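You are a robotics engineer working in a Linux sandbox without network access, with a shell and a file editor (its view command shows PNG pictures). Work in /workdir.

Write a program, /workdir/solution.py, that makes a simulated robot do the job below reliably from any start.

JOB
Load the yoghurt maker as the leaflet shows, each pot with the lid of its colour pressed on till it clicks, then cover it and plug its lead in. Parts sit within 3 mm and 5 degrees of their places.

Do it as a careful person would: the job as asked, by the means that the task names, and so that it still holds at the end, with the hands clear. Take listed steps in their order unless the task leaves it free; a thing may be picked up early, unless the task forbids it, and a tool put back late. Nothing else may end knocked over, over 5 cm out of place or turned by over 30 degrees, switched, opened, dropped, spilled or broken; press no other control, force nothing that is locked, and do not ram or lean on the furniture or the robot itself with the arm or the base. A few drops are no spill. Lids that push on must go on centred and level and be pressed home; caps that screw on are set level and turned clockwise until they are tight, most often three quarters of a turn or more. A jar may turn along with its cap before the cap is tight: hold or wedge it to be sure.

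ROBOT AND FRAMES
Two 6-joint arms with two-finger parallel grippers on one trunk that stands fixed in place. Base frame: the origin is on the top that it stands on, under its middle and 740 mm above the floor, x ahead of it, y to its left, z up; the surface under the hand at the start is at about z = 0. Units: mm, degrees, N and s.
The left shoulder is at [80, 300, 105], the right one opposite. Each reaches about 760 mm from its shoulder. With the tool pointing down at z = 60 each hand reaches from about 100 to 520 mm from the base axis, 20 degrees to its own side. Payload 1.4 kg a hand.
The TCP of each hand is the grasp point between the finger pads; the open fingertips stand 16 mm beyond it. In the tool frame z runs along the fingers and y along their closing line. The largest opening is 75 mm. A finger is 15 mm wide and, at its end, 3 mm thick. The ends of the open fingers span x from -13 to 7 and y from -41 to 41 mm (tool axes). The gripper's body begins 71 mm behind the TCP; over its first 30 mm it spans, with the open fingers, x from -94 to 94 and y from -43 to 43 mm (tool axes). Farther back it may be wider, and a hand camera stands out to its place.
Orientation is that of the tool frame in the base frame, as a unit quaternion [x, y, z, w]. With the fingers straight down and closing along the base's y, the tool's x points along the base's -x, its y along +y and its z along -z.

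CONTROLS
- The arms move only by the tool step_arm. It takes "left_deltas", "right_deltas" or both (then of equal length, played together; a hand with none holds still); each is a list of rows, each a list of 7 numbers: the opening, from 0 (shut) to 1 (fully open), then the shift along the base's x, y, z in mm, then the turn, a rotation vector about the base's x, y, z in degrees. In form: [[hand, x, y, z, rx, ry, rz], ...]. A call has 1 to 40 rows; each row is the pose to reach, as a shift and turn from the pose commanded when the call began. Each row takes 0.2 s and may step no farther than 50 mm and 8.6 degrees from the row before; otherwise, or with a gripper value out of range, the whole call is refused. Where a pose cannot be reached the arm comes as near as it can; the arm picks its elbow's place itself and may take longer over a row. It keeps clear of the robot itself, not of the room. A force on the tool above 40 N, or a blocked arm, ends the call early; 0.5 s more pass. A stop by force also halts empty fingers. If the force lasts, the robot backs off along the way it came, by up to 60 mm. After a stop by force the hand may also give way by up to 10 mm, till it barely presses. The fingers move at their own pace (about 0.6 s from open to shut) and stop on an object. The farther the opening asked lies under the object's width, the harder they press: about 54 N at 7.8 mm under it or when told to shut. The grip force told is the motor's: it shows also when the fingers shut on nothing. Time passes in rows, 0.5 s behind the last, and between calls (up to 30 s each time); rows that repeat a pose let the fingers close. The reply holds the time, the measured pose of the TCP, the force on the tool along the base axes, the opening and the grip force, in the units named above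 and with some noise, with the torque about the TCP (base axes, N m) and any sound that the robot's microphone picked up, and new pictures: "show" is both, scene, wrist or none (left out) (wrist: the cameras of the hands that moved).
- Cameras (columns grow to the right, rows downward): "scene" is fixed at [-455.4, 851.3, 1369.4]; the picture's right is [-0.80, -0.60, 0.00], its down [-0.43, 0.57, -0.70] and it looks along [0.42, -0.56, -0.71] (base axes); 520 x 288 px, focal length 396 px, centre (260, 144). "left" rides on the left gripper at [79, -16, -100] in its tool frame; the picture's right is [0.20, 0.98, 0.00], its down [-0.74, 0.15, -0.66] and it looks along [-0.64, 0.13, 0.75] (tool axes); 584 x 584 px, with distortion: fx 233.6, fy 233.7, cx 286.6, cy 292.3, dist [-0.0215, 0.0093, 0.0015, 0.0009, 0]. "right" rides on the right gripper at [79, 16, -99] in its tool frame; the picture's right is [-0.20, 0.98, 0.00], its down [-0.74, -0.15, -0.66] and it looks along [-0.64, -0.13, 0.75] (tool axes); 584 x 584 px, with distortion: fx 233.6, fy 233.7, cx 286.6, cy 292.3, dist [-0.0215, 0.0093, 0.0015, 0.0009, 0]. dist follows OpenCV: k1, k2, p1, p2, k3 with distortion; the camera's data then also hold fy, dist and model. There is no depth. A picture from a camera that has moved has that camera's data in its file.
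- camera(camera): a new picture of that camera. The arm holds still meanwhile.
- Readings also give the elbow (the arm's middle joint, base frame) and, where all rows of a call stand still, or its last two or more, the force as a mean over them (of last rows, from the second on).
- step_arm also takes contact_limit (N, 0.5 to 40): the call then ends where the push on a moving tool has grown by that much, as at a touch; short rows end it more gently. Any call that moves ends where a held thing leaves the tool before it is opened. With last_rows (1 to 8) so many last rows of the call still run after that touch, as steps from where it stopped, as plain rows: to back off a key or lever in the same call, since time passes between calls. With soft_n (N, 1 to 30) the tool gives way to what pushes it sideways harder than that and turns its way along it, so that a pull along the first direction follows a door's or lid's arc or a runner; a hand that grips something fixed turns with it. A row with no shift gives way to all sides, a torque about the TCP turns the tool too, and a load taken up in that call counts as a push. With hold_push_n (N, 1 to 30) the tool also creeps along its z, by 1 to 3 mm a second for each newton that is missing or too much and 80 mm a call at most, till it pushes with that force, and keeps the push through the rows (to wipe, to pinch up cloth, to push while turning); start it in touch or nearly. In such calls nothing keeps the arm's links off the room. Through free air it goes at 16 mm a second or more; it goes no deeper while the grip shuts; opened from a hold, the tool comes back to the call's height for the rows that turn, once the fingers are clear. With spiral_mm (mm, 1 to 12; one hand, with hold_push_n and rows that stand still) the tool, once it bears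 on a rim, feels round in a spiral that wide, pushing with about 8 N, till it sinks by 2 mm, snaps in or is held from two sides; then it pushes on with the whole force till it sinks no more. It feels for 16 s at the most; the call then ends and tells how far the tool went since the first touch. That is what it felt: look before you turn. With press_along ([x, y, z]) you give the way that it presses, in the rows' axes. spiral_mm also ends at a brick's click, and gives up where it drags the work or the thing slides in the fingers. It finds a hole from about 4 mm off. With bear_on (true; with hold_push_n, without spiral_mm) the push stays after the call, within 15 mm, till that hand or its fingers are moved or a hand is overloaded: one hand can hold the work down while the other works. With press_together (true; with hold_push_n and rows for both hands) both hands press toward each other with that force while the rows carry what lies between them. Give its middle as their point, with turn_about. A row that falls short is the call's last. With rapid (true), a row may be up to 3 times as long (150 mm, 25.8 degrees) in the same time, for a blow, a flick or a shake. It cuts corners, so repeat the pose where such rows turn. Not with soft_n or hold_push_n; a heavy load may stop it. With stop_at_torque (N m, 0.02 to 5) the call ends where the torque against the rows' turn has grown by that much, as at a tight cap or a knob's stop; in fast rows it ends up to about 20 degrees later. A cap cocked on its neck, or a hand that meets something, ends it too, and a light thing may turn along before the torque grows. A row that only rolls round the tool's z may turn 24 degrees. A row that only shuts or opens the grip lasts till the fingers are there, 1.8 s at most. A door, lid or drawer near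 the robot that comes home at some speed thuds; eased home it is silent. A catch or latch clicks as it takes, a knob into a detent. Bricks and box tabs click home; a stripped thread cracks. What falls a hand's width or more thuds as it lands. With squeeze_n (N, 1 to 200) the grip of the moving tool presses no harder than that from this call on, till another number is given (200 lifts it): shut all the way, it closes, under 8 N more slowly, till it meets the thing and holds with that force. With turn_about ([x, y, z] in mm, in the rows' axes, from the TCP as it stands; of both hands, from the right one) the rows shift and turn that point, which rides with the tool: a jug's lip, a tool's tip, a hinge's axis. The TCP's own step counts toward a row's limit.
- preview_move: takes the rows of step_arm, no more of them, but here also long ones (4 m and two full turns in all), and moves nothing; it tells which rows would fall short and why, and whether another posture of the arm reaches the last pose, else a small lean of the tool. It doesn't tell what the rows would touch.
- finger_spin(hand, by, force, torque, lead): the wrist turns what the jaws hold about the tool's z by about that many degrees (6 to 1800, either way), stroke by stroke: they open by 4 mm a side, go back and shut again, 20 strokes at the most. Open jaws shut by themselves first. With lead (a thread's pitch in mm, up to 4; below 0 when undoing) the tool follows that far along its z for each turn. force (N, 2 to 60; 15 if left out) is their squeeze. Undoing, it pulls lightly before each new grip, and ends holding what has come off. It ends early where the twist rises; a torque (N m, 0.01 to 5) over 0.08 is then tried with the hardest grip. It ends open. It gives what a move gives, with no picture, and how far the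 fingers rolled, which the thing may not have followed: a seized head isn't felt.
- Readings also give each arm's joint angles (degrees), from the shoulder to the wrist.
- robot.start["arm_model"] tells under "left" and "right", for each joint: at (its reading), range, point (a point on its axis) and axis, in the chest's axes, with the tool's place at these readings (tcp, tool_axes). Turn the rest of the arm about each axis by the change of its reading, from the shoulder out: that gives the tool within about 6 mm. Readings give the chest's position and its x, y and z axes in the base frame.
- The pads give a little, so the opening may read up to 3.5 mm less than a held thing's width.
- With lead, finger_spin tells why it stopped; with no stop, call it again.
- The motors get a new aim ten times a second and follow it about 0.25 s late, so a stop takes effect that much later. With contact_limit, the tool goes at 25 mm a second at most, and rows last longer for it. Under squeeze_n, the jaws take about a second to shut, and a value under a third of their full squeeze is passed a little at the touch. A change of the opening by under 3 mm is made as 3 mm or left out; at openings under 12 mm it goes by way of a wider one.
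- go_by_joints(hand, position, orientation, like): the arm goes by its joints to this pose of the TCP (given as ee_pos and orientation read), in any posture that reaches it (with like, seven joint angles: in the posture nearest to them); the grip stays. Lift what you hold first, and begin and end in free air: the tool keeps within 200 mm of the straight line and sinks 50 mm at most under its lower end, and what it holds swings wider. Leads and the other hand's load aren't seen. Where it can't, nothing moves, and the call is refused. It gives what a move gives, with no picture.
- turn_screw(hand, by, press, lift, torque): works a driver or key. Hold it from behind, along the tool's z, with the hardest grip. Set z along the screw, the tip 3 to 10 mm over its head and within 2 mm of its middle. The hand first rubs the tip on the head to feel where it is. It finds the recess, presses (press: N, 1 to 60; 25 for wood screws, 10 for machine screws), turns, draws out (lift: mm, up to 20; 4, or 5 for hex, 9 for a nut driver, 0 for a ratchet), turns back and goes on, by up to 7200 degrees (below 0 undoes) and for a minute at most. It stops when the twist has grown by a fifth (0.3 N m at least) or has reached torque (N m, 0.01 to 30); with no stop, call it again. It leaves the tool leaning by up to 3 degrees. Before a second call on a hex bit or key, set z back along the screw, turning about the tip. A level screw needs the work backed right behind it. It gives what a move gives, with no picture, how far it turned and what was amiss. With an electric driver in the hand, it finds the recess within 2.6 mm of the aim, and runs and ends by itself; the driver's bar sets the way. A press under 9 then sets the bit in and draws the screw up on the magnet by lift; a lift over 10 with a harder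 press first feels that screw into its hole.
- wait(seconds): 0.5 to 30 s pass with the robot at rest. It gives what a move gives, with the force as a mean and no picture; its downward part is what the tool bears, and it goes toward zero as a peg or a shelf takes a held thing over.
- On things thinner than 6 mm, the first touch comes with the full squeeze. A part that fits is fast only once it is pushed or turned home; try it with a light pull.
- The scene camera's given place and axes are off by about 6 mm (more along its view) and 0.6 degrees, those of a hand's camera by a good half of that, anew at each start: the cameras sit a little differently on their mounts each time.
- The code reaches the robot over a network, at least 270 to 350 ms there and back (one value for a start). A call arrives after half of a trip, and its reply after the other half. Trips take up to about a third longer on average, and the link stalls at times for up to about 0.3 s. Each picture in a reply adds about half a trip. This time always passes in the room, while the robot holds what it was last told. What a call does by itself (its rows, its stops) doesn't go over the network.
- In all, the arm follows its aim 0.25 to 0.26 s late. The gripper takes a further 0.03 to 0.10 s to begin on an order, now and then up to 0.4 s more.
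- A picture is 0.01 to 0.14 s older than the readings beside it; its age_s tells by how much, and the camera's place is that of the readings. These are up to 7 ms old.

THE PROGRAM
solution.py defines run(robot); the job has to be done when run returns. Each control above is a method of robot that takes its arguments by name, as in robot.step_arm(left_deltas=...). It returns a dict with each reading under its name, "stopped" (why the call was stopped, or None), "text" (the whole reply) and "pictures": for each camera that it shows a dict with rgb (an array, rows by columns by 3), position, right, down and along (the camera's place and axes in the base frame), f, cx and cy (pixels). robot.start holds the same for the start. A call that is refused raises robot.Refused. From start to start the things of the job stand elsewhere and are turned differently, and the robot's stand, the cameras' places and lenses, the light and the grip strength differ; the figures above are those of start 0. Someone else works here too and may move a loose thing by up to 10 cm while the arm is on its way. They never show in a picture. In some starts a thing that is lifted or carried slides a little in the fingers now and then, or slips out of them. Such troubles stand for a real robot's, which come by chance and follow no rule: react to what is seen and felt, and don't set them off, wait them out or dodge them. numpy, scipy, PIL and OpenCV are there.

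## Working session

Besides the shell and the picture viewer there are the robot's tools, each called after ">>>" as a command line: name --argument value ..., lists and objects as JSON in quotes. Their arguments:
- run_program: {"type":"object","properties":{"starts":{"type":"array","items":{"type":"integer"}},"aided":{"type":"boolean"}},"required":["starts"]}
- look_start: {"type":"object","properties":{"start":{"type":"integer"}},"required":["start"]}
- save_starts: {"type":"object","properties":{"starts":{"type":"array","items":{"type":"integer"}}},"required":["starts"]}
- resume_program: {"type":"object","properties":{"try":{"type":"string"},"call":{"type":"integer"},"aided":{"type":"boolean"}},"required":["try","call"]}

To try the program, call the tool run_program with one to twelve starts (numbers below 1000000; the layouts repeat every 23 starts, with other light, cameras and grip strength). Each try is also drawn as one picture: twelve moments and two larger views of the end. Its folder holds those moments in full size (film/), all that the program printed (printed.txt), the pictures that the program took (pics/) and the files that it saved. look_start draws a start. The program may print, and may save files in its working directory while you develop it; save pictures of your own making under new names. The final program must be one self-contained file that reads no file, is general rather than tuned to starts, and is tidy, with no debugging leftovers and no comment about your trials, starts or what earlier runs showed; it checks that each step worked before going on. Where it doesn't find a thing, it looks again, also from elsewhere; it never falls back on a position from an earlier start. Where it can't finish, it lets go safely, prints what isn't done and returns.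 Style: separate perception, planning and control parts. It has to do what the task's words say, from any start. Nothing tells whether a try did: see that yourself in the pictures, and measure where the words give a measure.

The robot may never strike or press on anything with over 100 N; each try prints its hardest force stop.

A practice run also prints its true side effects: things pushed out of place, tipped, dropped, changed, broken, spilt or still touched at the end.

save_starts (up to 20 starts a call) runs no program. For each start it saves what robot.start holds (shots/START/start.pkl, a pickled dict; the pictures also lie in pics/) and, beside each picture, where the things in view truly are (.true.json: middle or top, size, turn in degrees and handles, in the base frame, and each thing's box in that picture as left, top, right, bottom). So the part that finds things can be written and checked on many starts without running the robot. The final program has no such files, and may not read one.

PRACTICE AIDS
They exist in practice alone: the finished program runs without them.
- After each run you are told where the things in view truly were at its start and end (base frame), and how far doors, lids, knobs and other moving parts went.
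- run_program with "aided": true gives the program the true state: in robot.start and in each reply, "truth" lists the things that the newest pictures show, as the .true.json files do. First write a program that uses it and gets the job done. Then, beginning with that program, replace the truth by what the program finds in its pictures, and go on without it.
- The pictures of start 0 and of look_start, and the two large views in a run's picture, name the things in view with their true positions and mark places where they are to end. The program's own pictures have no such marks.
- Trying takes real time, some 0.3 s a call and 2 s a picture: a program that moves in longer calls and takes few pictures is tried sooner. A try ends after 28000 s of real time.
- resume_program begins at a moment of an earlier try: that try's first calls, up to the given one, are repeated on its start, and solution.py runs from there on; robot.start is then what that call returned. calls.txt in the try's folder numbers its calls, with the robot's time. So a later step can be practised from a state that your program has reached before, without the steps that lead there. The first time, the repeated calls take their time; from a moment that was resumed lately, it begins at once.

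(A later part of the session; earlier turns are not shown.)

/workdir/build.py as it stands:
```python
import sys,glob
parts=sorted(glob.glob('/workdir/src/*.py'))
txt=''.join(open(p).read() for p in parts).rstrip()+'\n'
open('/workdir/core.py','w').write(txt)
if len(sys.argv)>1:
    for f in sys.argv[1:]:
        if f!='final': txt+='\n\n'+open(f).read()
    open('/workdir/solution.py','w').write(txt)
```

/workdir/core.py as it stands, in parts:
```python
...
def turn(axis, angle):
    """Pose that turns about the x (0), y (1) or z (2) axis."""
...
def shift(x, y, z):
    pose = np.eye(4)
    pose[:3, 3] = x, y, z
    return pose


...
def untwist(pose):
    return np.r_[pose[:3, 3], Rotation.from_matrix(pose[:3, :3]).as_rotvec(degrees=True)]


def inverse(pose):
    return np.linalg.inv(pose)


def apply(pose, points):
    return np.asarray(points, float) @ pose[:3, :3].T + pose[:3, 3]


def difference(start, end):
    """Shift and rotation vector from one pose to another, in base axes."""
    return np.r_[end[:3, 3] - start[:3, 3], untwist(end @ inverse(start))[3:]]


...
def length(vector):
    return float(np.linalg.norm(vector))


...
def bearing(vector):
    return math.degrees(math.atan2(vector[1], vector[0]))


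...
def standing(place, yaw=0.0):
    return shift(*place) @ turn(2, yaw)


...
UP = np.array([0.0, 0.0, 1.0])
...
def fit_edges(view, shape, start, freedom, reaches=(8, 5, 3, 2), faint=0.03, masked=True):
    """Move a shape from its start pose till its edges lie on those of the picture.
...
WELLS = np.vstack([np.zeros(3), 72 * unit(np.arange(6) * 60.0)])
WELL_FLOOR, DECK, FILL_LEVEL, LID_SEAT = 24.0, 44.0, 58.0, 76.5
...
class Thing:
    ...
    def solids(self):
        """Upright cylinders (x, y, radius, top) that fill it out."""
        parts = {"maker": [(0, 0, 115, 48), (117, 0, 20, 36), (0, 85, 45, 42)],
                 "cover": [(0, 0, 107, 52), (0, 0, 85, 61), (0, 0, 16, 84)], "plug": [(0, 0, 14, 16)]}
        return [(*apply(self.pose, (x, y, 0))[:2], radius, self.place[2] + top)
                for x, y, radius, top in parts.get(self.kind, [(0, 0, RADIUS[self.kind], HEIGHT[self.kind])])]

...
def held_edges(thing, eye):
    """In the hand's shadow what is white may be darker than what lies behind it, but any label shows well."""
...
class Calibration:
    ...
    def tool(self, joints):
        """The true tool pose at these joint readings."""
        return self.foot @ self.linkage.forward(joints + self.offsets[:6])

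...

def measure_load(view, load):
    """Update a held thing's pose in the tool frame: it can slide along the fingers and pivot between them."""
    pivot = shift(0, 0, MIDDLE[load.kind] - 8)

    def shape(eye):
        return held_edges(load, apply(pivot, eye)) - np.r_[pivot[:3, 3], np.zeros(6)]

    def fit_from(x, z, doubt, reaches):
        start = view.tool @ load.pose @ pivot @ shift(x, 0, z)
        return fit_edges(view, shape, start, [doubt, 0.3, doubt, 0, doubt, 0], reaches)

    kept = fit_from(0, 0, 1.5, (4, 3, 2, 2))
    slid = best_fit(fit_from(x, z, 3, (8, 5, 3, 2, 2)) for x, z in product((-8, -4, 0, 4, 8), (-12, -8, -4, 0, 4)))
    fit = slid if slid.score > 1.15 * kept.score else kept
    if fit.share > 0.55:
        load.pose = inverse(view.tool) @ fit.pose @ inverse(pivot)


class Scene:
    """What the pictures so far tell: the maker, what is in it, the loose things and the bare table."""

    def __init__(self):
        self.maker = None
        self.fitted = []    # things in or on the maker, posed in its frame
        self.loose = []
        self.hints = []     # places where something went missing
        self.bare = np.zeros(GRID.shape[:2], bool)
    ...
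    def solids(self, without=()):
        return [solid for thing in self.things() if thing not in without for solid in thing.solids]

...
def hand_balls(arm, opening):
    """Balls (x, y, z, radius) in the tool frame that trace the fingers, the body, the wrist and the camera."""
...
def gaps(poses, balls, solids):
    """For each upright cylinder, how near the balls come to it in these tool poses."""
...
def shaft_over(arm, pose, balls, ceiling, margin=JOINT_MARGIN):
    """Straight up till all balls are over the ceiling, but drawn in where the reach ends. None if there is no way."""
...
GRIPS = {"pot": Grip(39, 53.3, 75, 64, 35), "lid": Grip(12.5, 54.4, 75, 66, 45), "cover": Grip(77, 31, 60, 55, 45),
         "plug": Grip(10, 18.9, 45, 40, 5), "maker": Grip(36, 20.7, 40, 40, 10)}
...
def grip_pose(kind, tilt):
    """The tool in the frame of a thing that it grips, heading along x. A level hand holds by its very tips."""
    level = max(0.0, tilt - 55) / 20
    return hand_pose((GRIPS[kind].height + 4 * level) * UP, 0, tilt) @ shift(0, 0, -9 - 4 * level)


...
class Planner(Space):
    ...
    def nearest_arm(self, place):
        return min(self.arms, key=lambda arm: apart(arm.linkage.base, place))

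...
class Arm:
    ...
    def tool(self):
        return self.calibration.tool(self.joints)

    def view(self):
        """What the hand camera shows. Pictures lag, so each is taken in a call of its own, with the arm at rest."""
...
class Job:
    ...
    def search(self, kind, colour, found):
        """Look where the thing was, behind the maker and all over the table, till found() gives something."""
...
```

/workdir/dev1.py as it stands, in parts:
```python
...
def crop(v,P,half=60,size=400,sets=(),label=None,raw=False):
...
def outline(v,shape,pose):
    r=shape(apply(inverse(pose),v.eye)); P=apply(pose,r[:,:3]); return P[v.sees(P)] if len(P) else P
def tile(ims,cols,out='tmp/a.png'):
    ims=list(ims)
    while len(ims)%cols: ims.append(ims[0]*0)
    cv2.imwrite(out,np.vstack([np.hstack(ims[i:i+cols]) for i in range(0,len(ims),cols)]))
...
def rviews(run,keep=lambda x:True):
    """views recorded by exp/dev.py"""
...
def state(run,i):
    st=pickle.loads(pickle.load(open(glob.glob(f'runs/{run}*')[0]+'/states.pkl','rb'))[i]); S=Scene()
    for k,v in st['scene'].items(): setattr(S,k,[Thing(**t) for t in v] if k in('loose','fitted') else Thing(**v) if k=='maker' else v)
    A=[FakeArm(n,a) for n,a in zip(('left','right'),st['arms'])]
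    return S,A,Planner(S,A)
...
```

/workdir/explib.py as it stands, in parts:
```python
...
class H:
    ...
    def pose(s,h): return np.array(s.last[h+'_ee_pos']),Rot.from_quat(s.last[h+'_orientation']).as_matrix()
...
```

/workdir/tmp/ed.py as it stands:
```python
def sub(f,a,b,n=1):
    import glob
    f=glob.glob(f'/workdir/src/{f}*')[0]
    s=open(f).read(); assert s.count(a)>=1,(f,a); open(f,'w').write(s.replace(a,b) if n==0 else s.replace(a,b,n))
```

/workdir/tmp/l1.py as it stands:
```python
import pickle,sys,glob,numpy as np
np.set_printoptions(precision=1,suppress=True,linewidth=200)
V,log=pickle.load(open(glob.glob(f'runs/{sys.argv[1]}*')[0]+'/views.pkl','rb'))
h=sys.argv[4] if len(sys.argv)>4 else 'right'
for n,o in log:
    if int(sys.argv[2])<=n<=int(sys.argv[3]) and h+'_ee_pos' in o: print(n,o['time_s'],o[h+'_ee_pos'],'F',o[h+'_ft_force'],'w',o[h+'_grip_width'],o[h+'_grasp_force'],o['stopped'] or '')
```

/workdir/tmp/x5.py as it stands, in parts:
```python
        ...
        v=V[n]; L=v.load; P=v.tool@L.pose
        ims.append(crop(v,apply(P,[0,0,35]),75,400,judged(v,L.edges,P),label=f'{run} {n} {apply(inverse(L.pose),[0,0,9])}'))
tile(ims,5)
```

```bash
cd /workdir; W=190 ./trc 031_start7 640 930 | grep -v drift | awk '{$2="";print}' | sed 's/ ft .* M / M /' | head -90
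```

```text
640  load [ 6.9 0.3 18.7] pitch 5.67 lean 2.32 [461.7 346.7 27.9] 0.62/10 0.76/13 w 19.3 ([464., 355., 34.]), 95)
642  load [ 8.6 0.4 21.6] pitch 4.77 lean 2.02 [514.3 300.7 40.7] 0.76/13 0.82/14 w 19.2 ([516., 299., 50.]), 97)
642  socket True [476.7 262.3 0.5] 0.81/29 0.81/29
645  load [ 8.3 0.6 21.1] pitch 4.54 lean 2.41 [501.7 288. 30. ] 0.76/13 0.74/14 w 19.0 ([506., 287., 39.]), 101)
645  socket True [476.6 261.9 0.5] 0.82/28 0.82/28
650  sink -0.19 off [-0.5 0.4] F [2.7 1. 2.4]
652  F1 [12.5 -0.6 3.2] [-0.4 0.1 -0. ] f [-1.2 1.6 -0.7] False TRUE [155.2 1.4 37. ] yaw 0.0 tilt 101 M [392.3 170.3]
654  F3 [ 7.6 -1.3 4.5] [-0.4 1.1 -0.1] f [ 3.7 -1.5 1.8] False TRUE [150.9 1.4 37. ] yaw 0.0 tilt 102 M [392.3 170.3]
656  F6 [ 5.1 -1.9 4.6] [-0.2 0.4 -0.5] f [ 8.3 -0.9 2. ] False TRUE [150.9 -0. 38. ] yaw 0.0 tilt 101 M [392.3 170.3]
658  F6 [ 4.7 -2. 4.4] [-0.4 0.1 -0.6] f [ 9. -0.9 5.3] False TRUE [150.9 -0. 38. ] yaw 0.0 tilt 101 M [392.3 170.3]
661  F6 [ 4.6 -2. 4.1] [-0.4 0. -0.6] f [ 9.5 -0.1 5.7] False unseen
663  F6 [ 4.5 -2.2 3.7] [-0.4 0. -0.6] f [10.3 -0.6 8. ] False TRUE [150.9 -0. 38. ] yaw 0.0 tilt 101 M [392.3 170.3]
665  F9 [ 3.8 -2.7 4.1] [-0.1 -0.4 -0.5] f [8.5 2.7 5. ] False TRUE [150.9 -0. 38. ] yaw 0.0 tilt 100 M [392.3 170.3]
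667  F12 [ 2.7 -3.2 4.2] [ 0.3 -0.2 -0.6] f [13.2 2.5 1.6] False TRUE [150.9 -0. 38. ] yaw 0.0 tilt 100 M [392.3 170.3]
670  F15 [ 1.4 -3.5 4.2] [-0. -0.4 -0.7] f [17. 2.4 6. ] False unseen
672  F18 [ 0.4 -4.1 4.7] [ 0.3 -0.4 -0.8] f [19.7 3.2 4.6] False TRUE [150.9 -0. 38. ] yaw 0.0 tilt 100 M [392.3 170.3]
675  F21 [-0.4 -4.4 4.6] [ 0.4 -0.3 -0.8] f [19.1 5.5 -0. ] False unseen
677  F24 [-1.3 -4.9 4.7] [ 0.4 -0.2 -0.9] f [24.5 1.6 4.7] False TRUE [150.9 -0. 38. ] yaw 0.0 tilt 100 M [392.3 170.3]
679  F0 [ 6.7 -2.2 4.7] [-0.3 -1. 1.7] f [3. 0.8 1.2] False TRUE [150.9 -0. 38. ] yaw 2.0 tilt 100 M [392.3 170.3]
681  F-4 [18.2 -3.6 4.7] [-1.4 -1.9 2.7] f [-2.1 2.1 0.2] False TRUE [159.4 -2.9 39. ] yaw 3.0 tilt 100 M [392.3 170.3]
683  load [ 9.2 0.7 23.1] pitch 3.16 lean 2.69 [516.4 294.6 40.9] 0.82/14 0.84/16 w 19.0 ([518., 291., 51.]), 98)
683  socket True [477.3 263.2 0.6] 0.94/33 0.94/33
686  load [ 9. 0.8 22.7] pitch 3.19 lean 2.76 [504.3 287.7 31. ] 0.85/17 0.85/17 w 19.0 ([508., 285., 42.]), 103)
686  socket True [476.5 263.1 0.7] 0.94/33 0.89/31
690  sink -0.08 off [-0.8 -0.3] F [4.5 0.4 0.2]
692  F1 [11.6 0.3 3.7] [-0. 0.2 -0.1] f [-0.4 1.3 -1.4] False TRUE [154.5 0.7 38. ] yaw 0.0 tilt 103 M [392.3 170.3]
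694  F3 [ 7. -0. 4.] [ 0. 1. -0.1] f [-0.3 1.1 -1.9] False TRUE [150.9 -0. 38. ] yaw 0.0 tilt 103 M [392.3 170.3]
697  F6 [ 5.4 -1.6 4.9] [-0.1 0.4 -0.5] f [ 5.9 0.2 -0.5] False unseen
699  F6 [ 4.9 -2.1 3.5] [-0.2 0.1 -0.5] f [ 8.8 -0.6 1.2] False TRUE [150.9 -1.5 38. ] yaw 0.0 tilt 102 M [392.3 170.3]
701  F6 [ 4.9 -2.2 2.7] [-0.2 0.1 -0.4] f [ 7.8 -1.5 1.6] False TRUE [150.9 -1.5 37. ] yaw 0.0 tilt 102 M [392.3 170.3]
703  F6 [ 4.8 -2.3 2.6] [-0.2 0.1 -0.4] f [ 8.8 -2. 2.8] False TRUE [150.9 -1.5 37. ] yaw 0.0 tilt 102 M [392.3 170.3]
705  F6 [ 4.8 -2.3 2.2] [-0.4 0. -0.4] f [ 8.1 -0.5 6.1] False TRUE [150.9 -1.5 38. ] yaw 0.0 tilt 102 M [392.3 170.3]
708  F9 [ 4.1 -3.1 2.3] [-0.2 -0.2 -0.6] f [ 4.7 4.2 -0.4] False unseen
710  F12 [ 2.4 -3.5 2.4] [-0.1 -0.2 -0.6] f [13.8 -0.4 6. ] False TRUE [150.9 -2.9 38. ] yaw 0.0 tilt 101 M [392.3 170.3]
712  F15 [ 1.5 -4.5 2.7] [ 0.2 -0.5 -0.6] f [11.9 4. -0. ] False TRUE [150.9 -2.9 38. ] yaw 0.0 tilt 101 M [392.3 170.3]
714  F18 [ 0.8 -4.8 2.5] [ 0.2 -0.3 -0.8] f [14.4 5. -0.1] False TRUE [150.9 -2.9 38. ] yaw 0.0 tilt 101 M [392.3 170.3]
716  F21 [-0.4 -5.3 2.6] [ 0.5 -0.4 -0.9] f [17.3 5.9 -1.7] False TRUE [150.9 -2.9 38. ] yaw 0.0 tilt 101 M [392.3 170.3]
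718  F24 [-1.4 -5.8 2.6] [ 0.4 -0.4 -0.9] f [22.3 2.8 3. ] False TRUE [150.9 -2.9 38. ] yaw 0.0 tilt 101 M [392.3 170.3]
720  F0 [ 6.8 -3. 2.4] [-0.4 -1.2 2.1] f [-0.7 2.7 -0.7] False TRUE [150.9 -2.9 38. ] yaw 2.0 tilt 101 M [392.3 170.3]
722  F-4 [21.6 -4.3 1.8] [-1.3 -2.5 3.2] f [-0.1 -0.2 0.8] False TRUE [162.2 -5.7 37. ] yaw 3.0 tilt 100 M [392.3 170.3]
724  load [ 8.7 0.8 22.4] pitch 2.97 lean 1.8 [510.9 299.1 43.5] 0.85/17 0.85/17 w 19.0 ([513., 295., 53.]), 99)
724  socket True [476.8 263.3 0.7] 0.97/36 0.97/36
727  load [ 8.7 0.8 22.3] pitch 2.94 lean 2.47 [500.8 291.9 30.7] 0.79/15 0.80/16 w 19.0 ([505., 291., 41.]), 102)
727  socket True [476.5 261.1 0.8] 0.94/33 1.00/35
732  sink 0.33 off [-0.2 0.1] F [4.2 0. 0. ]
734  F1 [10.7 -0. 4.1] [-0.2 0.5 0.2] f [ 2.9 -2.1 -0.1] False TRUE [152.3 4.2 38. ] yaw 1.0 tilt 103 M [392.3 170.3]
736  F3 [ 7.5 -0.4 4.1] [-0.3 0.8 -0. ] f [ 3.5 -1.6 -0.9] False TRUE [150.9 2.8 38. ] yaw 0.0 tilt 103 M [392.3 170.3]
739  F6 [ 5.7 -2.3 4.9] [-0.3 -0.1 -0.5] f [ 2.4 4. -1.8] False unseen
742  F6 [ 5.8 -2.9 3.6] [-0.5 -0.2 -0.4] f [ 8.1 -1.7 1.4] False unseen
744  F6 [ 5.6 -3.5 3.1] [-0.5 -0.3 -0.4] f [ 9.5 -0.9 3.7] False TRUE [150.2 0.7 38. ] yaw 0.0 tilt 102 M [392.3 170.3]
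746  F6 [ 5.5 -4.1 2.9] [-0.8 -0.4 -0.3] f [ 7.8 -1.2 5.1] False TRUE [150.9 -0. 38. ] yaw 0.0 tilt 102 M [392.3 170.3]
749  F6 [ 5.5 -4.8 2.5] [-1.2 -0.5 -0.3] f [ 8.1 -0.2 6.6] False unseen
752  F9 [ 4.4 -5.5 2.6] [-0.8 -0.3 -0.4] f [10.3 -0.1 4. ] False unseen
755  F12 [ 3.5 -6.3 3.1] [-0.3 -0.5 -0.7] f [14.6 -0.8 7. ] False unseen
758  F15 [ 2.7 -6.7 3.1] [-0.1 -0.3 -0.8] f [14.4 2.3 -0. ] False unseen
760  F18 [ 1.5 -7.4 3.3] [ 0.3 -0.4 -0.8] f [13.9 5.3 -2.5] False TRUE [150.2 -2.2 38. ] yaw 0.0 tilt 101 M [392.3 170.3]
762  F21 [ 0.3 -7.7 3. ] [ 0.2 -0.5 -0.8] f [22.6 0.1 6.3] False TRUE [150.2 -2.2 38. ] yaw 0.0 tilt 101 M [392.3 170.3]
764  F24 [-0.8 -8.3 3.3] [-0.1 -0.6 -0.8] f [25. 0.8 4.8] False TRUE [150.2 -2.2 38. ] yaw 0.0 tilt 100 M [392.3 170.3]
766  F0 [ 7.2 -4.7 2.8] [-0.3 -1. 2.2] f [ 0.6 -0. -0.2] False TRUE [150.9 -1.5 38. ] yaw 3.0 tilt 101 M [392.3 170.3]
768  F-4 [18.9 -4.4 3. ] [-0.7 -1.7 3.1] f [-2.1 2. -0.8] False TRUE [158.7 -2.2 38. ] yaw 3.0 tilt 101 M [392.3 170.3]
770  load [ 8.6 0.8 22.3] pitch 2.84 lean 1.63 [515.8 290.5 44.1] 0.74/14 0.79/15 w 19.0 ([518., 287., 54.]), 99)
770  socket True [477.2 262.9 0.9] 0.87/41 0.87/41
774  load [ 8.6 0.8 22.2] pitch 2.9 lean 2.78 [506.5 285.1 27.6] 0.80/16 0.80/16 w 19.0 ([510., 283., 37.]), 103)
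774  socket True [477.7 262.5 0.9] 0.76/35 0.76/35
778  sink -1.28 off [-0.2 -0.4] F [ 3.7 -0.1 0. ]
780  F1 [10.3 0.7 3.5] [-0.2 0.8 0. ] f [ 2.9 -2.8 -0.1] False TRUE [154.5 -2.2 37. ] yaw 0.0 tilt 103 M [392.3 170.3]
782  F3 [ 5.9 -0.5 4.4] [-0.2 0.8 -0.2] f [ 1.6 0. -1.4] False TRUE [150.9 -4.3 38. ] yaw 0.0 tilt 103 M [392.3 170.3]
784  F6 [ 3.8 -1.7 4.5] [-0.2 0.1 -0.6] f [ 8.3 -0.9 1.6] False TRUE [150.9 -4.3 39. ] yaw 0.0 tilt 102 M [392.3 170.3]
787  F6 [ 3.2 -2.1 3.7] [-0.4 -0.1 -0.6] f [ 8.6 -1.5 0.9] False unseen
789  F6 [ 3.2 -2.5 3.4] [-0.4 -0.2 -0.5] f [8.5 0.1 3. ] False TRUE [150.9 -5.7 38. ] yaw 0.0 tilt 102 M [392.3 170.3]
791  F6 [ 3.4 -2.9 2.8] [-0.8 -0.5 -0.4] f [ 7.8 -1.3 4.3] False TRUE [150.9 -7.1 38. ] yaw 0.0 tilt 101 M [392.3 170.3]
794  F6 [ 3.2 -4. 2.9] [-0.9 -0.4 -0.2] f [6.2 2.1 3.7] False unseen
796  F6 [ 3.4 -3.9 2.7] [-0.8 -0.5 -0.2] f [ 8.1 -0.1 5.5] False TRUE [150.9 -7.1 38. ] yaw 0.0 tilt 101 M [392.3 170.3]
798  F6 [ 3.3 -3.8 2.4] [-0.9 -0.5 -0.3] f [ 8.3 -0.3 8.7] False TRUE [150.9 -7.1 38. ] yaw 0.0 tilt 101 M [392.3 170.3]
800  F9 [ 2.5 -5. 2.4] [-0.8 -0.3 -0.4] f [10. 0.9 8.1] False TRUE [150.9 -8.5 38. ] yaw 0.0 tilt 101 M [392.3 170.3]
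802  F12 [ 1.2 -6.3 2.8] [-0.6 -0.4 -0.6] f [12.4 1. 4.4] False TRUE [150.2 -9.2 38. ] yaw 0.0 tilt 101 M [392.3 170.3]
805  F15 [ 0.6 -7.5 2.5] [-0. -0.3 -0.7] f [11.9 4.4 2.6] False unseen
808  F18 [-0.7 -7.8 2.8] [ 0.1 -0.2 -0.7] f [18. 1.8 6.6] False unseen
811  F21 [-1.5 -8.3 2.9] [ 0.1 -0.5 -0.8] f [22.1 0.2 6.3] False unseen
812  ! left hand : row 2 (row 2: joint 4 at its end (1 is at the shoulder); short by 6.0 mm and 2.0 degrees)
814  F24 [-2.6 -8.3 3. ] [-0.2 -0.7 -0.7] f [23.9 1.1 7.3] False unseen
816  F0 [ 5.8 -5.1 2.3] [-1. -1.5 1.6] f [2.3 0.2 6.2] False TRUE [150.2 -9.2 38. ] yaw 2.0 tilt 101 M [392.3 170.3]
819  F-4 [22. -3.8 -1.3] [-1.2 -3.4 2.7] f [-0.1 -0. 0.3] False unseen
821  load [ 8.4 0.8 21.9] pitch 2.8 lean 3.25 [512.4 304.7 40.2] 0.85/17 0.85/17 w 19.0 None
821  socket True [476.6 262.1 1. ] 0.97/36 0.95/35
824  load [ 8.4 0.7 21.9] pitch 2.69 lean 2.33 [499.7 292. 30.9] 0.79/15 0.79/15 w 19.0 None
824  socket True [476.1 260.7 1. ] 0.83/29 0.83/29
830  sink 0.62 off [ 0.3 -0.1] F [ 1.5 -0.4 0.4]
833  F1 [13.2 -1.5 4.5] [-0.1 0.2 -0.1] f [ 0.4 -0.9 -0.2] False unseen
836  F3 [ 8.1 -1.2 4.5] [-0.1 1.2 -0.2] f [ 3.3 -0.5 0.4] False unseen
```

```bash
cd /workdir && W=190 ./trc 031_start7 627 640 | awk '{$2="";print}'; ./py tmp/l1.py 031_start7 631 642 left; ls runs/031_start7/pics | head -12; cat > tmp/v7.py <<'E'
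from dev1 import *
ims=[]
for run,ns in (('031_start7',(640,645)),('030_start7',(644,649))):
  R=rviews(run,keep=lambda x:x['load'] and x['n']<=650)
  for n,v in list(R.items())[:3]:
    P=apply(v.tool,[5,0,10])
    nom=replace(v.load,pose=inverse(turn(2,180)@grip_pose('plug',5)))
    ims.append(crop(v,P,half=70,size=400,sets=[(outline(v,plug_edges,v.tool@nom.pose),(0,255,0))],label=f'{run} {n}'))
tile(ims,3)
E
./py tmp/v7.py
```

```text
627  STEP 17 plug_in () cpu1
629  confirm plug True [455.7 352. -3.5] 0.87/41 None
631  drift 0.71
631  confirm plug True [456.5 352.1 -0.7] 0.98/46 ([464., 356., 0.]), 90)
636  sink 0.58 off [-0.5 -0.2] F [-1.1 -0.5 3.4]
640  drift 0.84
640  load [ 6.9 0.3 18.7] pitch 5.67 lean 2.32 [461.7 346.7 27.9] 0.62/10 0.76/13 w 19.3 ([464., 355., 34.]), 95)
631 1424.3 [463.4, 354.3, 57.2] F [-0.2, -0.5, 1.2] w 45.1 0.0 
632 1426.2 [466.1, 357.0, 33.5] F [-0.7, -0.1, 0.6] w 45.1 0.1 
633 1427.5 [466.5, 356.8, 27.4] F [-0.6, 0.3, 1.4] w 45.1 0.0 
634 1428.7 [465.6, 356.7, 22.7] F [-0.9, 0.3, 1.6] w 45.1 0.1 
635 1430.0 [466.1, 356.7, 19.3] F [-0.1, 0.2, 1.3] w 45.1 0.1 
636 1431.2 [465.5, 356.3, 17.6] F [-1.1, -0.5, 3.4] w 45.1 0.1 
637 1432.9 [465.9, 356.6, 17.6] F [-2.5, 0.4, 2.5] w 19.0 56.8 
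638 1434.3 [467.5, 356.7, 31.5] F [0.3, 0.3, -1.7] w 19.0 56.1 
639 1435.8 [465.2, 356.9, 53.6] F [1.9, -0.4, -0.9] w 19.3 56.1 
640 1436.8 [465.7, 357.2, 54.2] F [0.3, 0.0, -1.0] w 19.3 56.0 
641 1443.8 [515.7, 297.5, 68.4] F [-2.9, 0.8, 0.1] w 19.2 56.1 
642 1444.9 [515.6, 297.2, 68.7] F [-2.9, 0.4, -1.4] w 19.2 55.9 
686_left.json
686_left.png
688_left.json
688_left.png
690_left.json
690_left.png
699_left.json
699_left.png
701_left.json
701_left.png
704_left.json
704_left.png
```

View /workdir/tmp/a.png

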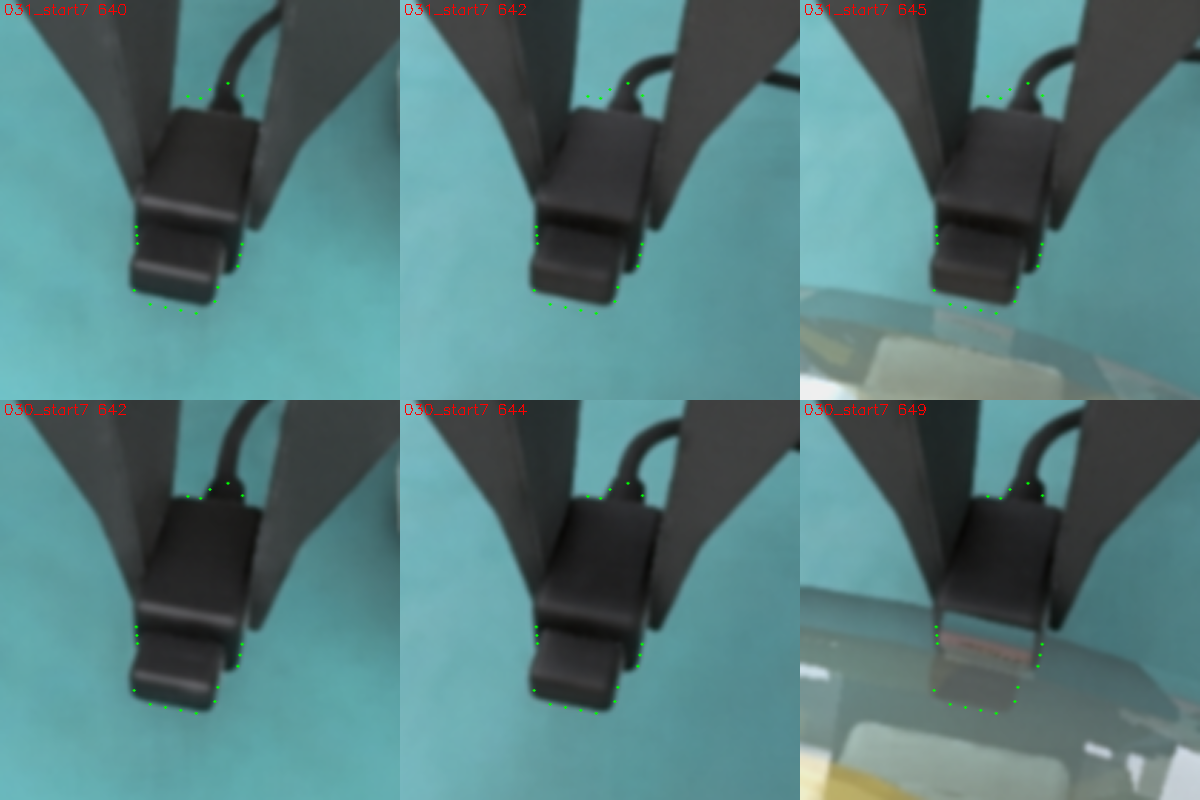

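```bash
cd /workdir && cat > tmp/v8.py <<'E'
from dev1 import *
for run in ('031_start7','030_start7','029_start7'):
  R=rviews(run,keep=lambda x:x['load'] and x['n']<=700)
  for n,v in list(R.items())[:4]:
    nom=replace(v.load,pose=inverse(turn(2,180)@grip_pose('plug',5)))
    pivot=shift(0,0,6)
    shape=lambda eye:held_edges(nom,apply(pivot,eye))-np.r_[pivot[:3,3],np.zeros(6)]
    out=[]
    for x,z,p in product((-6,-3,0,3,6),(-8,-4,0,3),(-18,-12,-6,0,6,12,18)):
        st=v.tool@nom.pose@pivot@shift(x,0,z)@turn(1,p)
        f=fit_edges(v,shape,st,[2,.3,2,0,3,0],(6,4,3,2,2)); d=untwist(inverse(v.tool@nom.pose@pivot)@f.pose)
        out.append((f.score,f.share,f.count,d[[0,2,4]],f.pose[2,0]))
    out.sort(key=lambda o:-o[0]); tr=[t['tilt'] for t in v.truth if 'plug' in t['name']]
    print(run,n,tr,' | '.join(f'{o[1]:.2f}/{o[2]} {np.round(o[3],0)} {90+math.degrees(o[4]):.0f}' for o in out[:5]))
E
./py tmp/v8.py
```

```text
031_start7 640 [95] 0.93/14 [  0.  -2. -10.] 97 | 0.93/14 [  1.  -0. -11.] 98 | 0.87/13 [-1. -3. -9.] 96 | 0.87/13 [-1. -3. -8.] 95 | 0.92/12 [  2.   1. -12.] 99
031_start7 642 [97] 1.00/14 [  2.   1. -11.] 100 | 0.93/14 [  1.  -0. -11.] 99 | 0.93/14 [ 1. -1. -9.] 98 | 0.93/14 [  1.   0. -10.] 99 | 1.00/13 [  3.   2. -12.] 100
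031_start7 645 [101] 1.00/15 [  1.  -0. -11.] 103 | 1.00/15 [  2.   1. -11.] 104 | 1.00/15 [  2.   1. -10.] 103 | 0.93/14 [  0.  -2. -10.] 103 | 0.93/14 [ 1. -1. -9.] 102
031_start7 683 [98] 0.89/16 [-5. -7. -2.] 92 | 0.88/15 [-6. -9. -2.] 91 | 0.93/14 [  0.  -2. -10.] 99 | 0.93/14 [  1.  -0. -11.] 100 | 0.93/14 [ 1. -1. -9.] 99
030_start7 642 [87] 0.94/17 [ 0.  0. -2.] 89 | 0.94/16 [-1. -0. -1.] 88 | 0.94/16 [ 1.  1. -2.] 89 | 0.94/15 [ 1.  1. -2.] 89 | 0.93/14 [ 2.  2. -4.] 91
030_start7 644 [87] 0.94/15 [ 2.  2. -4.] 91 | 0.94/15 [ 1.  2. -2.] 89 | 0.94/15 [ 2.  2. -4.] 91 | 0.94/15 [ 3.  3. -7.] 93 | 0.94/15 [ 2.  3. -5.] 91
030_start7 649 [89] 0.94/16 [ 0.  1. -2.] 91 | 0.94/16 [ 1.  2. -3.] 92 | 0.94/16 [ 3.  3. -5.] 94 | 0.94/16 [ 2.  3. -3.] 92 | 0.94/15 [ 2.  2. -4.] 94
030_start7 656 [90] 0.23/5 [-3. -4. 12.] 78 | 0.22/5 [-2. -2. 12.] 78 | 0.21/5 [-5. -5. 18.] 72 | 0.21/5 [-5. -6. 18.] 72 | 0.21/5 [-3. -4. 18.] 72
029_start7 640 [] 0.94/15 [-1.  0. -3.] 90 | 0.94/15 [-2. -0. -1.] 88 | 0.94/15 [-1.  1. -2.] 89 | 0.88/15 [-1.  2.  1.] 86 | 0.88/15 [-2.  1.  3.] 84
029_start7 642 [86] 0.94/15 [-1.  0. -3.] 89 | 0.94/15 [-2. -0. -1.] 87 | 0.94/15 [-1.  1. -2.] 87 | 0.94/15 [-1.  1. -2.] 88 | 0.94/15 [-0.  2. -2.] 88
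029_start7 645 [89] 0.94/15 [-1.  0. -3.] 91 | 0.94/15 [-1.  1. -2.] 90 | 0.94/15 [-1.  1. -2.] 90 | 0.94/15 [ 0.  2. -3.] 91 | 0.93/14 [ 0.  2. -5.] 92
029_start7 652 [90] 0.33/4 [-6. -0. -0.] 90 | 0.31/4 [-3.  3. -0.] 90 | 0.25/4 [-1.  1.  0.] 89 | 0.25/4 [ 0.  2. -0.] 90 | 0.24/4 [-6. -1. 12.] 78
```

```bash
cd /workdir && cat > tmp/e3.py <<'E'
from ed import sub
import re,glob
f=glob.glob('/workdir/src/55*')[0]; s=open(f).read()
a=s.index('def measure_load'); b=s.index('class Scene')
s=s[:a]+'''def measure_load(view, load):
    """Update a held thing's pose in the tool frame: it can slide along the fingers and pivot between them."""
    pivot = shift(*apply(inverse(load.pose), (0, 0, 11)))
    last = view.tool @ load.pose @ pivot

    def shape(eye):
        return held_edges(load, apply(pivot, eye)) - np.r_[pivot[:3, 3], np.zeros(6)]

    def fit_from(x, z, pitch, doubt, reaches):
        return fit_edges(view, shape, last @ shift(x, 0, z) @ turn(1, pitch), [doubt, 0.3, doubt, 0, doubt, 0], reaches)

    def merit(fit):
        change = difference(last, fit.pose)
        return fit.score * (1 - 0.02 * length(change[:3]) - 0.003 * length(change[3:]))

    fit = fit_from(0, 0, 0, 1.5, (4, 3, 2, 2))
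    if fit.share < 0.9:
        starts = product((-8, -4, 0, 4, 8), (-12, -8, -4, 0, 4), (-14, -7, 0, 7, 14))
        slid = max((fit_from(*start, 2.5, (7, 4, 3, 2, 2)) for start in starts), key=merit)
        fit = slid if merit(slid) > 1.08 * merit(fit) else fit
    if fit.share > 0.55:
        load.pose = inverse(view.tool) @ fit.pose @ inverse(pivot)


'''+s[b:]
open(f,'w').write(s)
E
PYTHONPATH=tmp python3 tmp/e3.py; cat > tmp/g1.py <<'E'
from dev1 import *
for run,i,well in (('028_start8',2,0),('028_start12',4,4),('028_start12',5,6),('028_start8',8,5),('028_start8',9,0),('028_start8',15,5)):
    S,A,P=state(run,i); a=P.nearest_arm(S.maker.place); kind='pot' if i<9 else 'lid'
    goal=apply(S.maker.pose,WELLS[well]+(WELL_FLOOR if i<9 else LID_SEAT)*UP); out=[]
    for tilt in (0,10,15,20,25,30,35,40,45):
        best=(-99,)
        for aside in range(-90,91,15):
            pose=standing(goal,bearing(goal-a.linkage.base)+aside)@grip_pose(kind,tilt); hb=hand_balls(a,GRIPS[kind].release)
            sh=shaft_over(a,pose,hb,P.ceiling)
            if sh:
                g=gaps([shift(*o)@pose for o in sh.offsets],hb,S.solids()); best=max(best,(g.min(),aside,S.solids()[g.argmin()][2]))
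        out.append(f't{tilt}:{best[0]:.1f}'+(f'@{best[1]}r{best[2]:.0f}' if len(best)>1 else ''))
    print(run,i,*out)
E
./py tmp/g1.py
```

```text
028_start8 2 t0:8.0@90r115 t10:7.0@90r115 t15:6.6@90r115 t20:6.2@90r115 t25:5.9@90r115 t30:5.7@90r115 t35:5.5@75r115 t40:5.5@75r115 t45:5.5@75r115
028_start12 4 t0:8.0@15r115 t10:7.0@45r115 t15:6.6@90r115 t20:6.2@90r115 t25:5.9@90r115 t30:5.7@90r115 t35:5.5@90r115 t40:5.5@75r115 t45:5.5@60r115
028_start12 5 t0:8.0@90r115 t10:7.0@90r115 t15:6.6@90r115 t20:6.2@90r115 t25:5.9@90r115 t30:5.7@90r115 t35:5.5@60r115 t40:5.5@45r115 t45:5.5@-30r115
028_start8 8 t0:7.1@-45r27 t10:6.7@15r27 t15:6.4@15r27 t20:6.2@75r115 t25:5.9@75r115 t30:5.7@75r115 t35:4.9@75r27 t40:1.7@60r27 t45:2.5@60r27
028_start8 9 t0:5.7@0r27 t10:5.7@15r27 t15:5.7@30r27 t20:5.8@90r27 t25:5.8@60r27 t30:5.8@30r27 t35:5.7@15r27 t40:5.7@30r27 t45:5.7@75r27
028_start8 15 t0:5.7@-75r27 t10:5.7@75r27 t15:5.7@75r27 t20:5.8@75r27 t25:5.8@-60r27 t30:5.8@-60r27 t35:5.7@75r27 t40:5.7@30r27 t45:5.7@75r27
```

```bash
cd /workdir && python3 - <<'E'
import glob,re,numpy as np,collections
D=collections.defaultdict(list)
for f in glob.glob('runs/02[6-8]*/trace.txt'):
    st=None
    for l in open(f):
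        if 'STEP' in l: st=l.split()[4]+(l.split()[5] if 'pot' in l else '')
        m=re.search(r'admit (\w+) ([\d.]+)/(\d+) \[([^]]*)\]',l)
        if m: D[st].append([float(m[2]),*map(float,m[4].split())])
for k,v in D.items():
    v=np.array(v); lat=np.hypot(v[:,1],v[:,2]); print(k,len(v),'share',np.sort(v[:,0])[:4],'lat',np.sort(lat)[-3:].round(1),'z',np.sort(v[:,3])[[0,1,-2,-1]])
E
./trc 028_start38 0 2000 | grep -E "STEP|TROUBLE|plan " | tail -24 | cut -c1-160; ./trc 028_start28 108 125 | cut -c1-170
```

```text
load_pot('white', 17 share [0.54 0.54 0.54 0.56] lat [1.2 1.6 2.4] z [-2.7 -2.3 -0.8 -0.7]
load_pot('purple', 51 share [0.71 0.72 0.73 0.76] lat [1.8 2.3 2.8] z [-3.2 -3.1  0.1  0.4]
load_pot('yellow', 50 share [0.73 0.79 0.82 0.83] lat [1.8 1.9 2. ] z [-2.6 -2.3  0.2  0.2]
lid_pot('white', 16 share [0.75 0.79 0.93 0.94] lat [1.6 1.7 2.2] z [-2.3 -1.8  0.4  0.4]
lid_pot('purple', 48 share [0.89 0.96 0.96 0.96] lat [1.9 1.9 2.6] z [-3.4 -2.9  0.8  2.2]
lid_pot('yellow', 45 share [0.87 0.91 0.98 0.98] lat [2.2 2.2 2.3] z [-2.3 -1.5  0.7  1. ]
put_cover_on 9 share [0.7  0.74 0.77 0.83] lat [1.5 1.6 1.7] z [0.3 0.6 1.7 2.2]
plug_in 8 share [0.6  0.6  0.61 0.62] lat [0.8 2.1 3.3] z [0.  0.5 2.1 2.1]
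1005 2962s plan 1 fit right yellow lid [ 163.  -273.1   -0.9] t5/-30 [ 420.5 -334.    76.9] 2283.72
1006 2962s plan 1 fit right yellow lid [ 163.  -273.1   -0.9] t5/-30 [ 420.5 -334.    76.9] 2289.72
1007 2962s plan 1 fit right yellow lid [ 163.  -273.1   -0.9] t5/-30 [ 420.5 -334.    76.9] 2295.72
1008 2962s plan 1 fit right yellow lid [ 163.  -273.1   -0.9] t5/-30 [ 420.5 -334.    76.9] 2301.72
1009 2962s plan 1 fit right yellow lid [ 163.  -273.1   -0.9] t5/-30 [ 420.5 -334.    76.9] 2307.72
1010 2962s plan 1 fit right yellow lid [ 163.  -273.1   -0.9] t5/-30 [ 420.5 -334.    76.9] 2313.72
1012 3002s plan 1 fit right yellow lid [ 163.1 -273.1   -1. ] t5/-30 [ 420.5 -334.    76.9] 2313.72
1013 3002s plan 1 fit right yellow lid [ 163.1 -273.1   -1. ] t5/-30 [ 420.5 -334.    76.9] 2319.72
1014 3002s plan 1 fit right yellow lid [ 163.1 -273.1   -1. ] t5/-30 [ 420.5 -334.    76.9] 2325.72
1015 3002s plan 1 fit right yellow lid [ 163.1 -273.1   -1. ] t5/-30 [ 420.5 -334.    76.9] 2331.72
1016 3002s plan 1 fit right yellow lid [ 163.1 -273.1   -1. ] t5/-30 [ 420.5 -334.    76.9] 2337.72
1017 3002s plan 1 fit right yellow lid [ 163.1 -273.1   -1. ] t5/-30 [ 420.5 -334.    76.9] 2343.72
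1018 3002s plan 1 fit right yellow lid [ 163.1 -273.1   -1. ] t5/-30 [ 420.5 -334.    76.9] 2349.72
1019 3002s plan 1 fit right yellow lid [ 163.1 -273.1   -1. ] t5/-30 [ 420.5 -334.    76.9] 2355.72
1020 3002s plan 1 fit right yellow lid [ 163.1 -273.1   -1. ] t5/-30 [ 420.5 -334.    76.9] 2361.72
1022 3040s plan 1 fit right yellow lid [ 163.1 -272.9   -1.3] t5/-30 [ 420.5 -334.    76.9] 2361.75
1023 3040s plan 1 fit right yellow lid [ 163.1 -272.9   -1.3] t5/-30 [ 420.5 -334.    76.9] 2367.75
1024 3040s plan 1 fit right yellow lid [ 163.1 -272.9   -1.3] t5/-30 [ 420.5 -334.    76.9] 2373.75
1025 3040s plan 1 fit right yellow lid [ 163.1 -272.9   -1.3] t5/-30 [ 420.5 -334.    76.9] 2379.75
1026 3040s plan 1 fit right yellow lid [ 163.1 -272.9   -1.3] t5/-30 [ 420.5 -334.    76.9] 2385.75
1027 3040s plan 1 fit right yellow lid [ 163.1 -272.9   -1.3] t5/-30 [ 420.5 -334.    76.9] 2391.75
1028 3040s plan 1 fit right yellow lid [ 163.1 -272.9   -1.3] t5/-30 [ 420.5 -334.    76.9] 2397.75
1029 3040s plan 1 fit right yellow lid [ 163.1 -272.9   -1.3] t5/-30 [ 420.5 -334.    76.9] 2403.75
1030 3040s TROUBLE lid_pot the lid could not be fetched
109 265s  drift 1.88
109 265s  confirm purple pot True [ 412.6 -612.4    3.7] 0.80/59 ([ 429., -604.,    0.]), 0)
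109 265s plan 1 fit right purple pot [ 412.6 -612.4    3.7] t15/0 [ 337.5 -376.1   26.8] 1.77
112 271s  drift 0.64
112 271s  confirm purple pot True [ 414.1 -610.1    3.8] 0.82/61 ([ 429., -604.,    0.]), 0)
122 287s  sink 0.76 off [-0.6  0.2] F [ 3.2 -1.5  0.5]
123 289s TROUBLE load_pot the fingers missed the pot
125 293s plan 1 fit right purple pot [ 414.1 -610.1    3.8] t15/-15 [ 337.5 -376.1   26.8] 2.1
```

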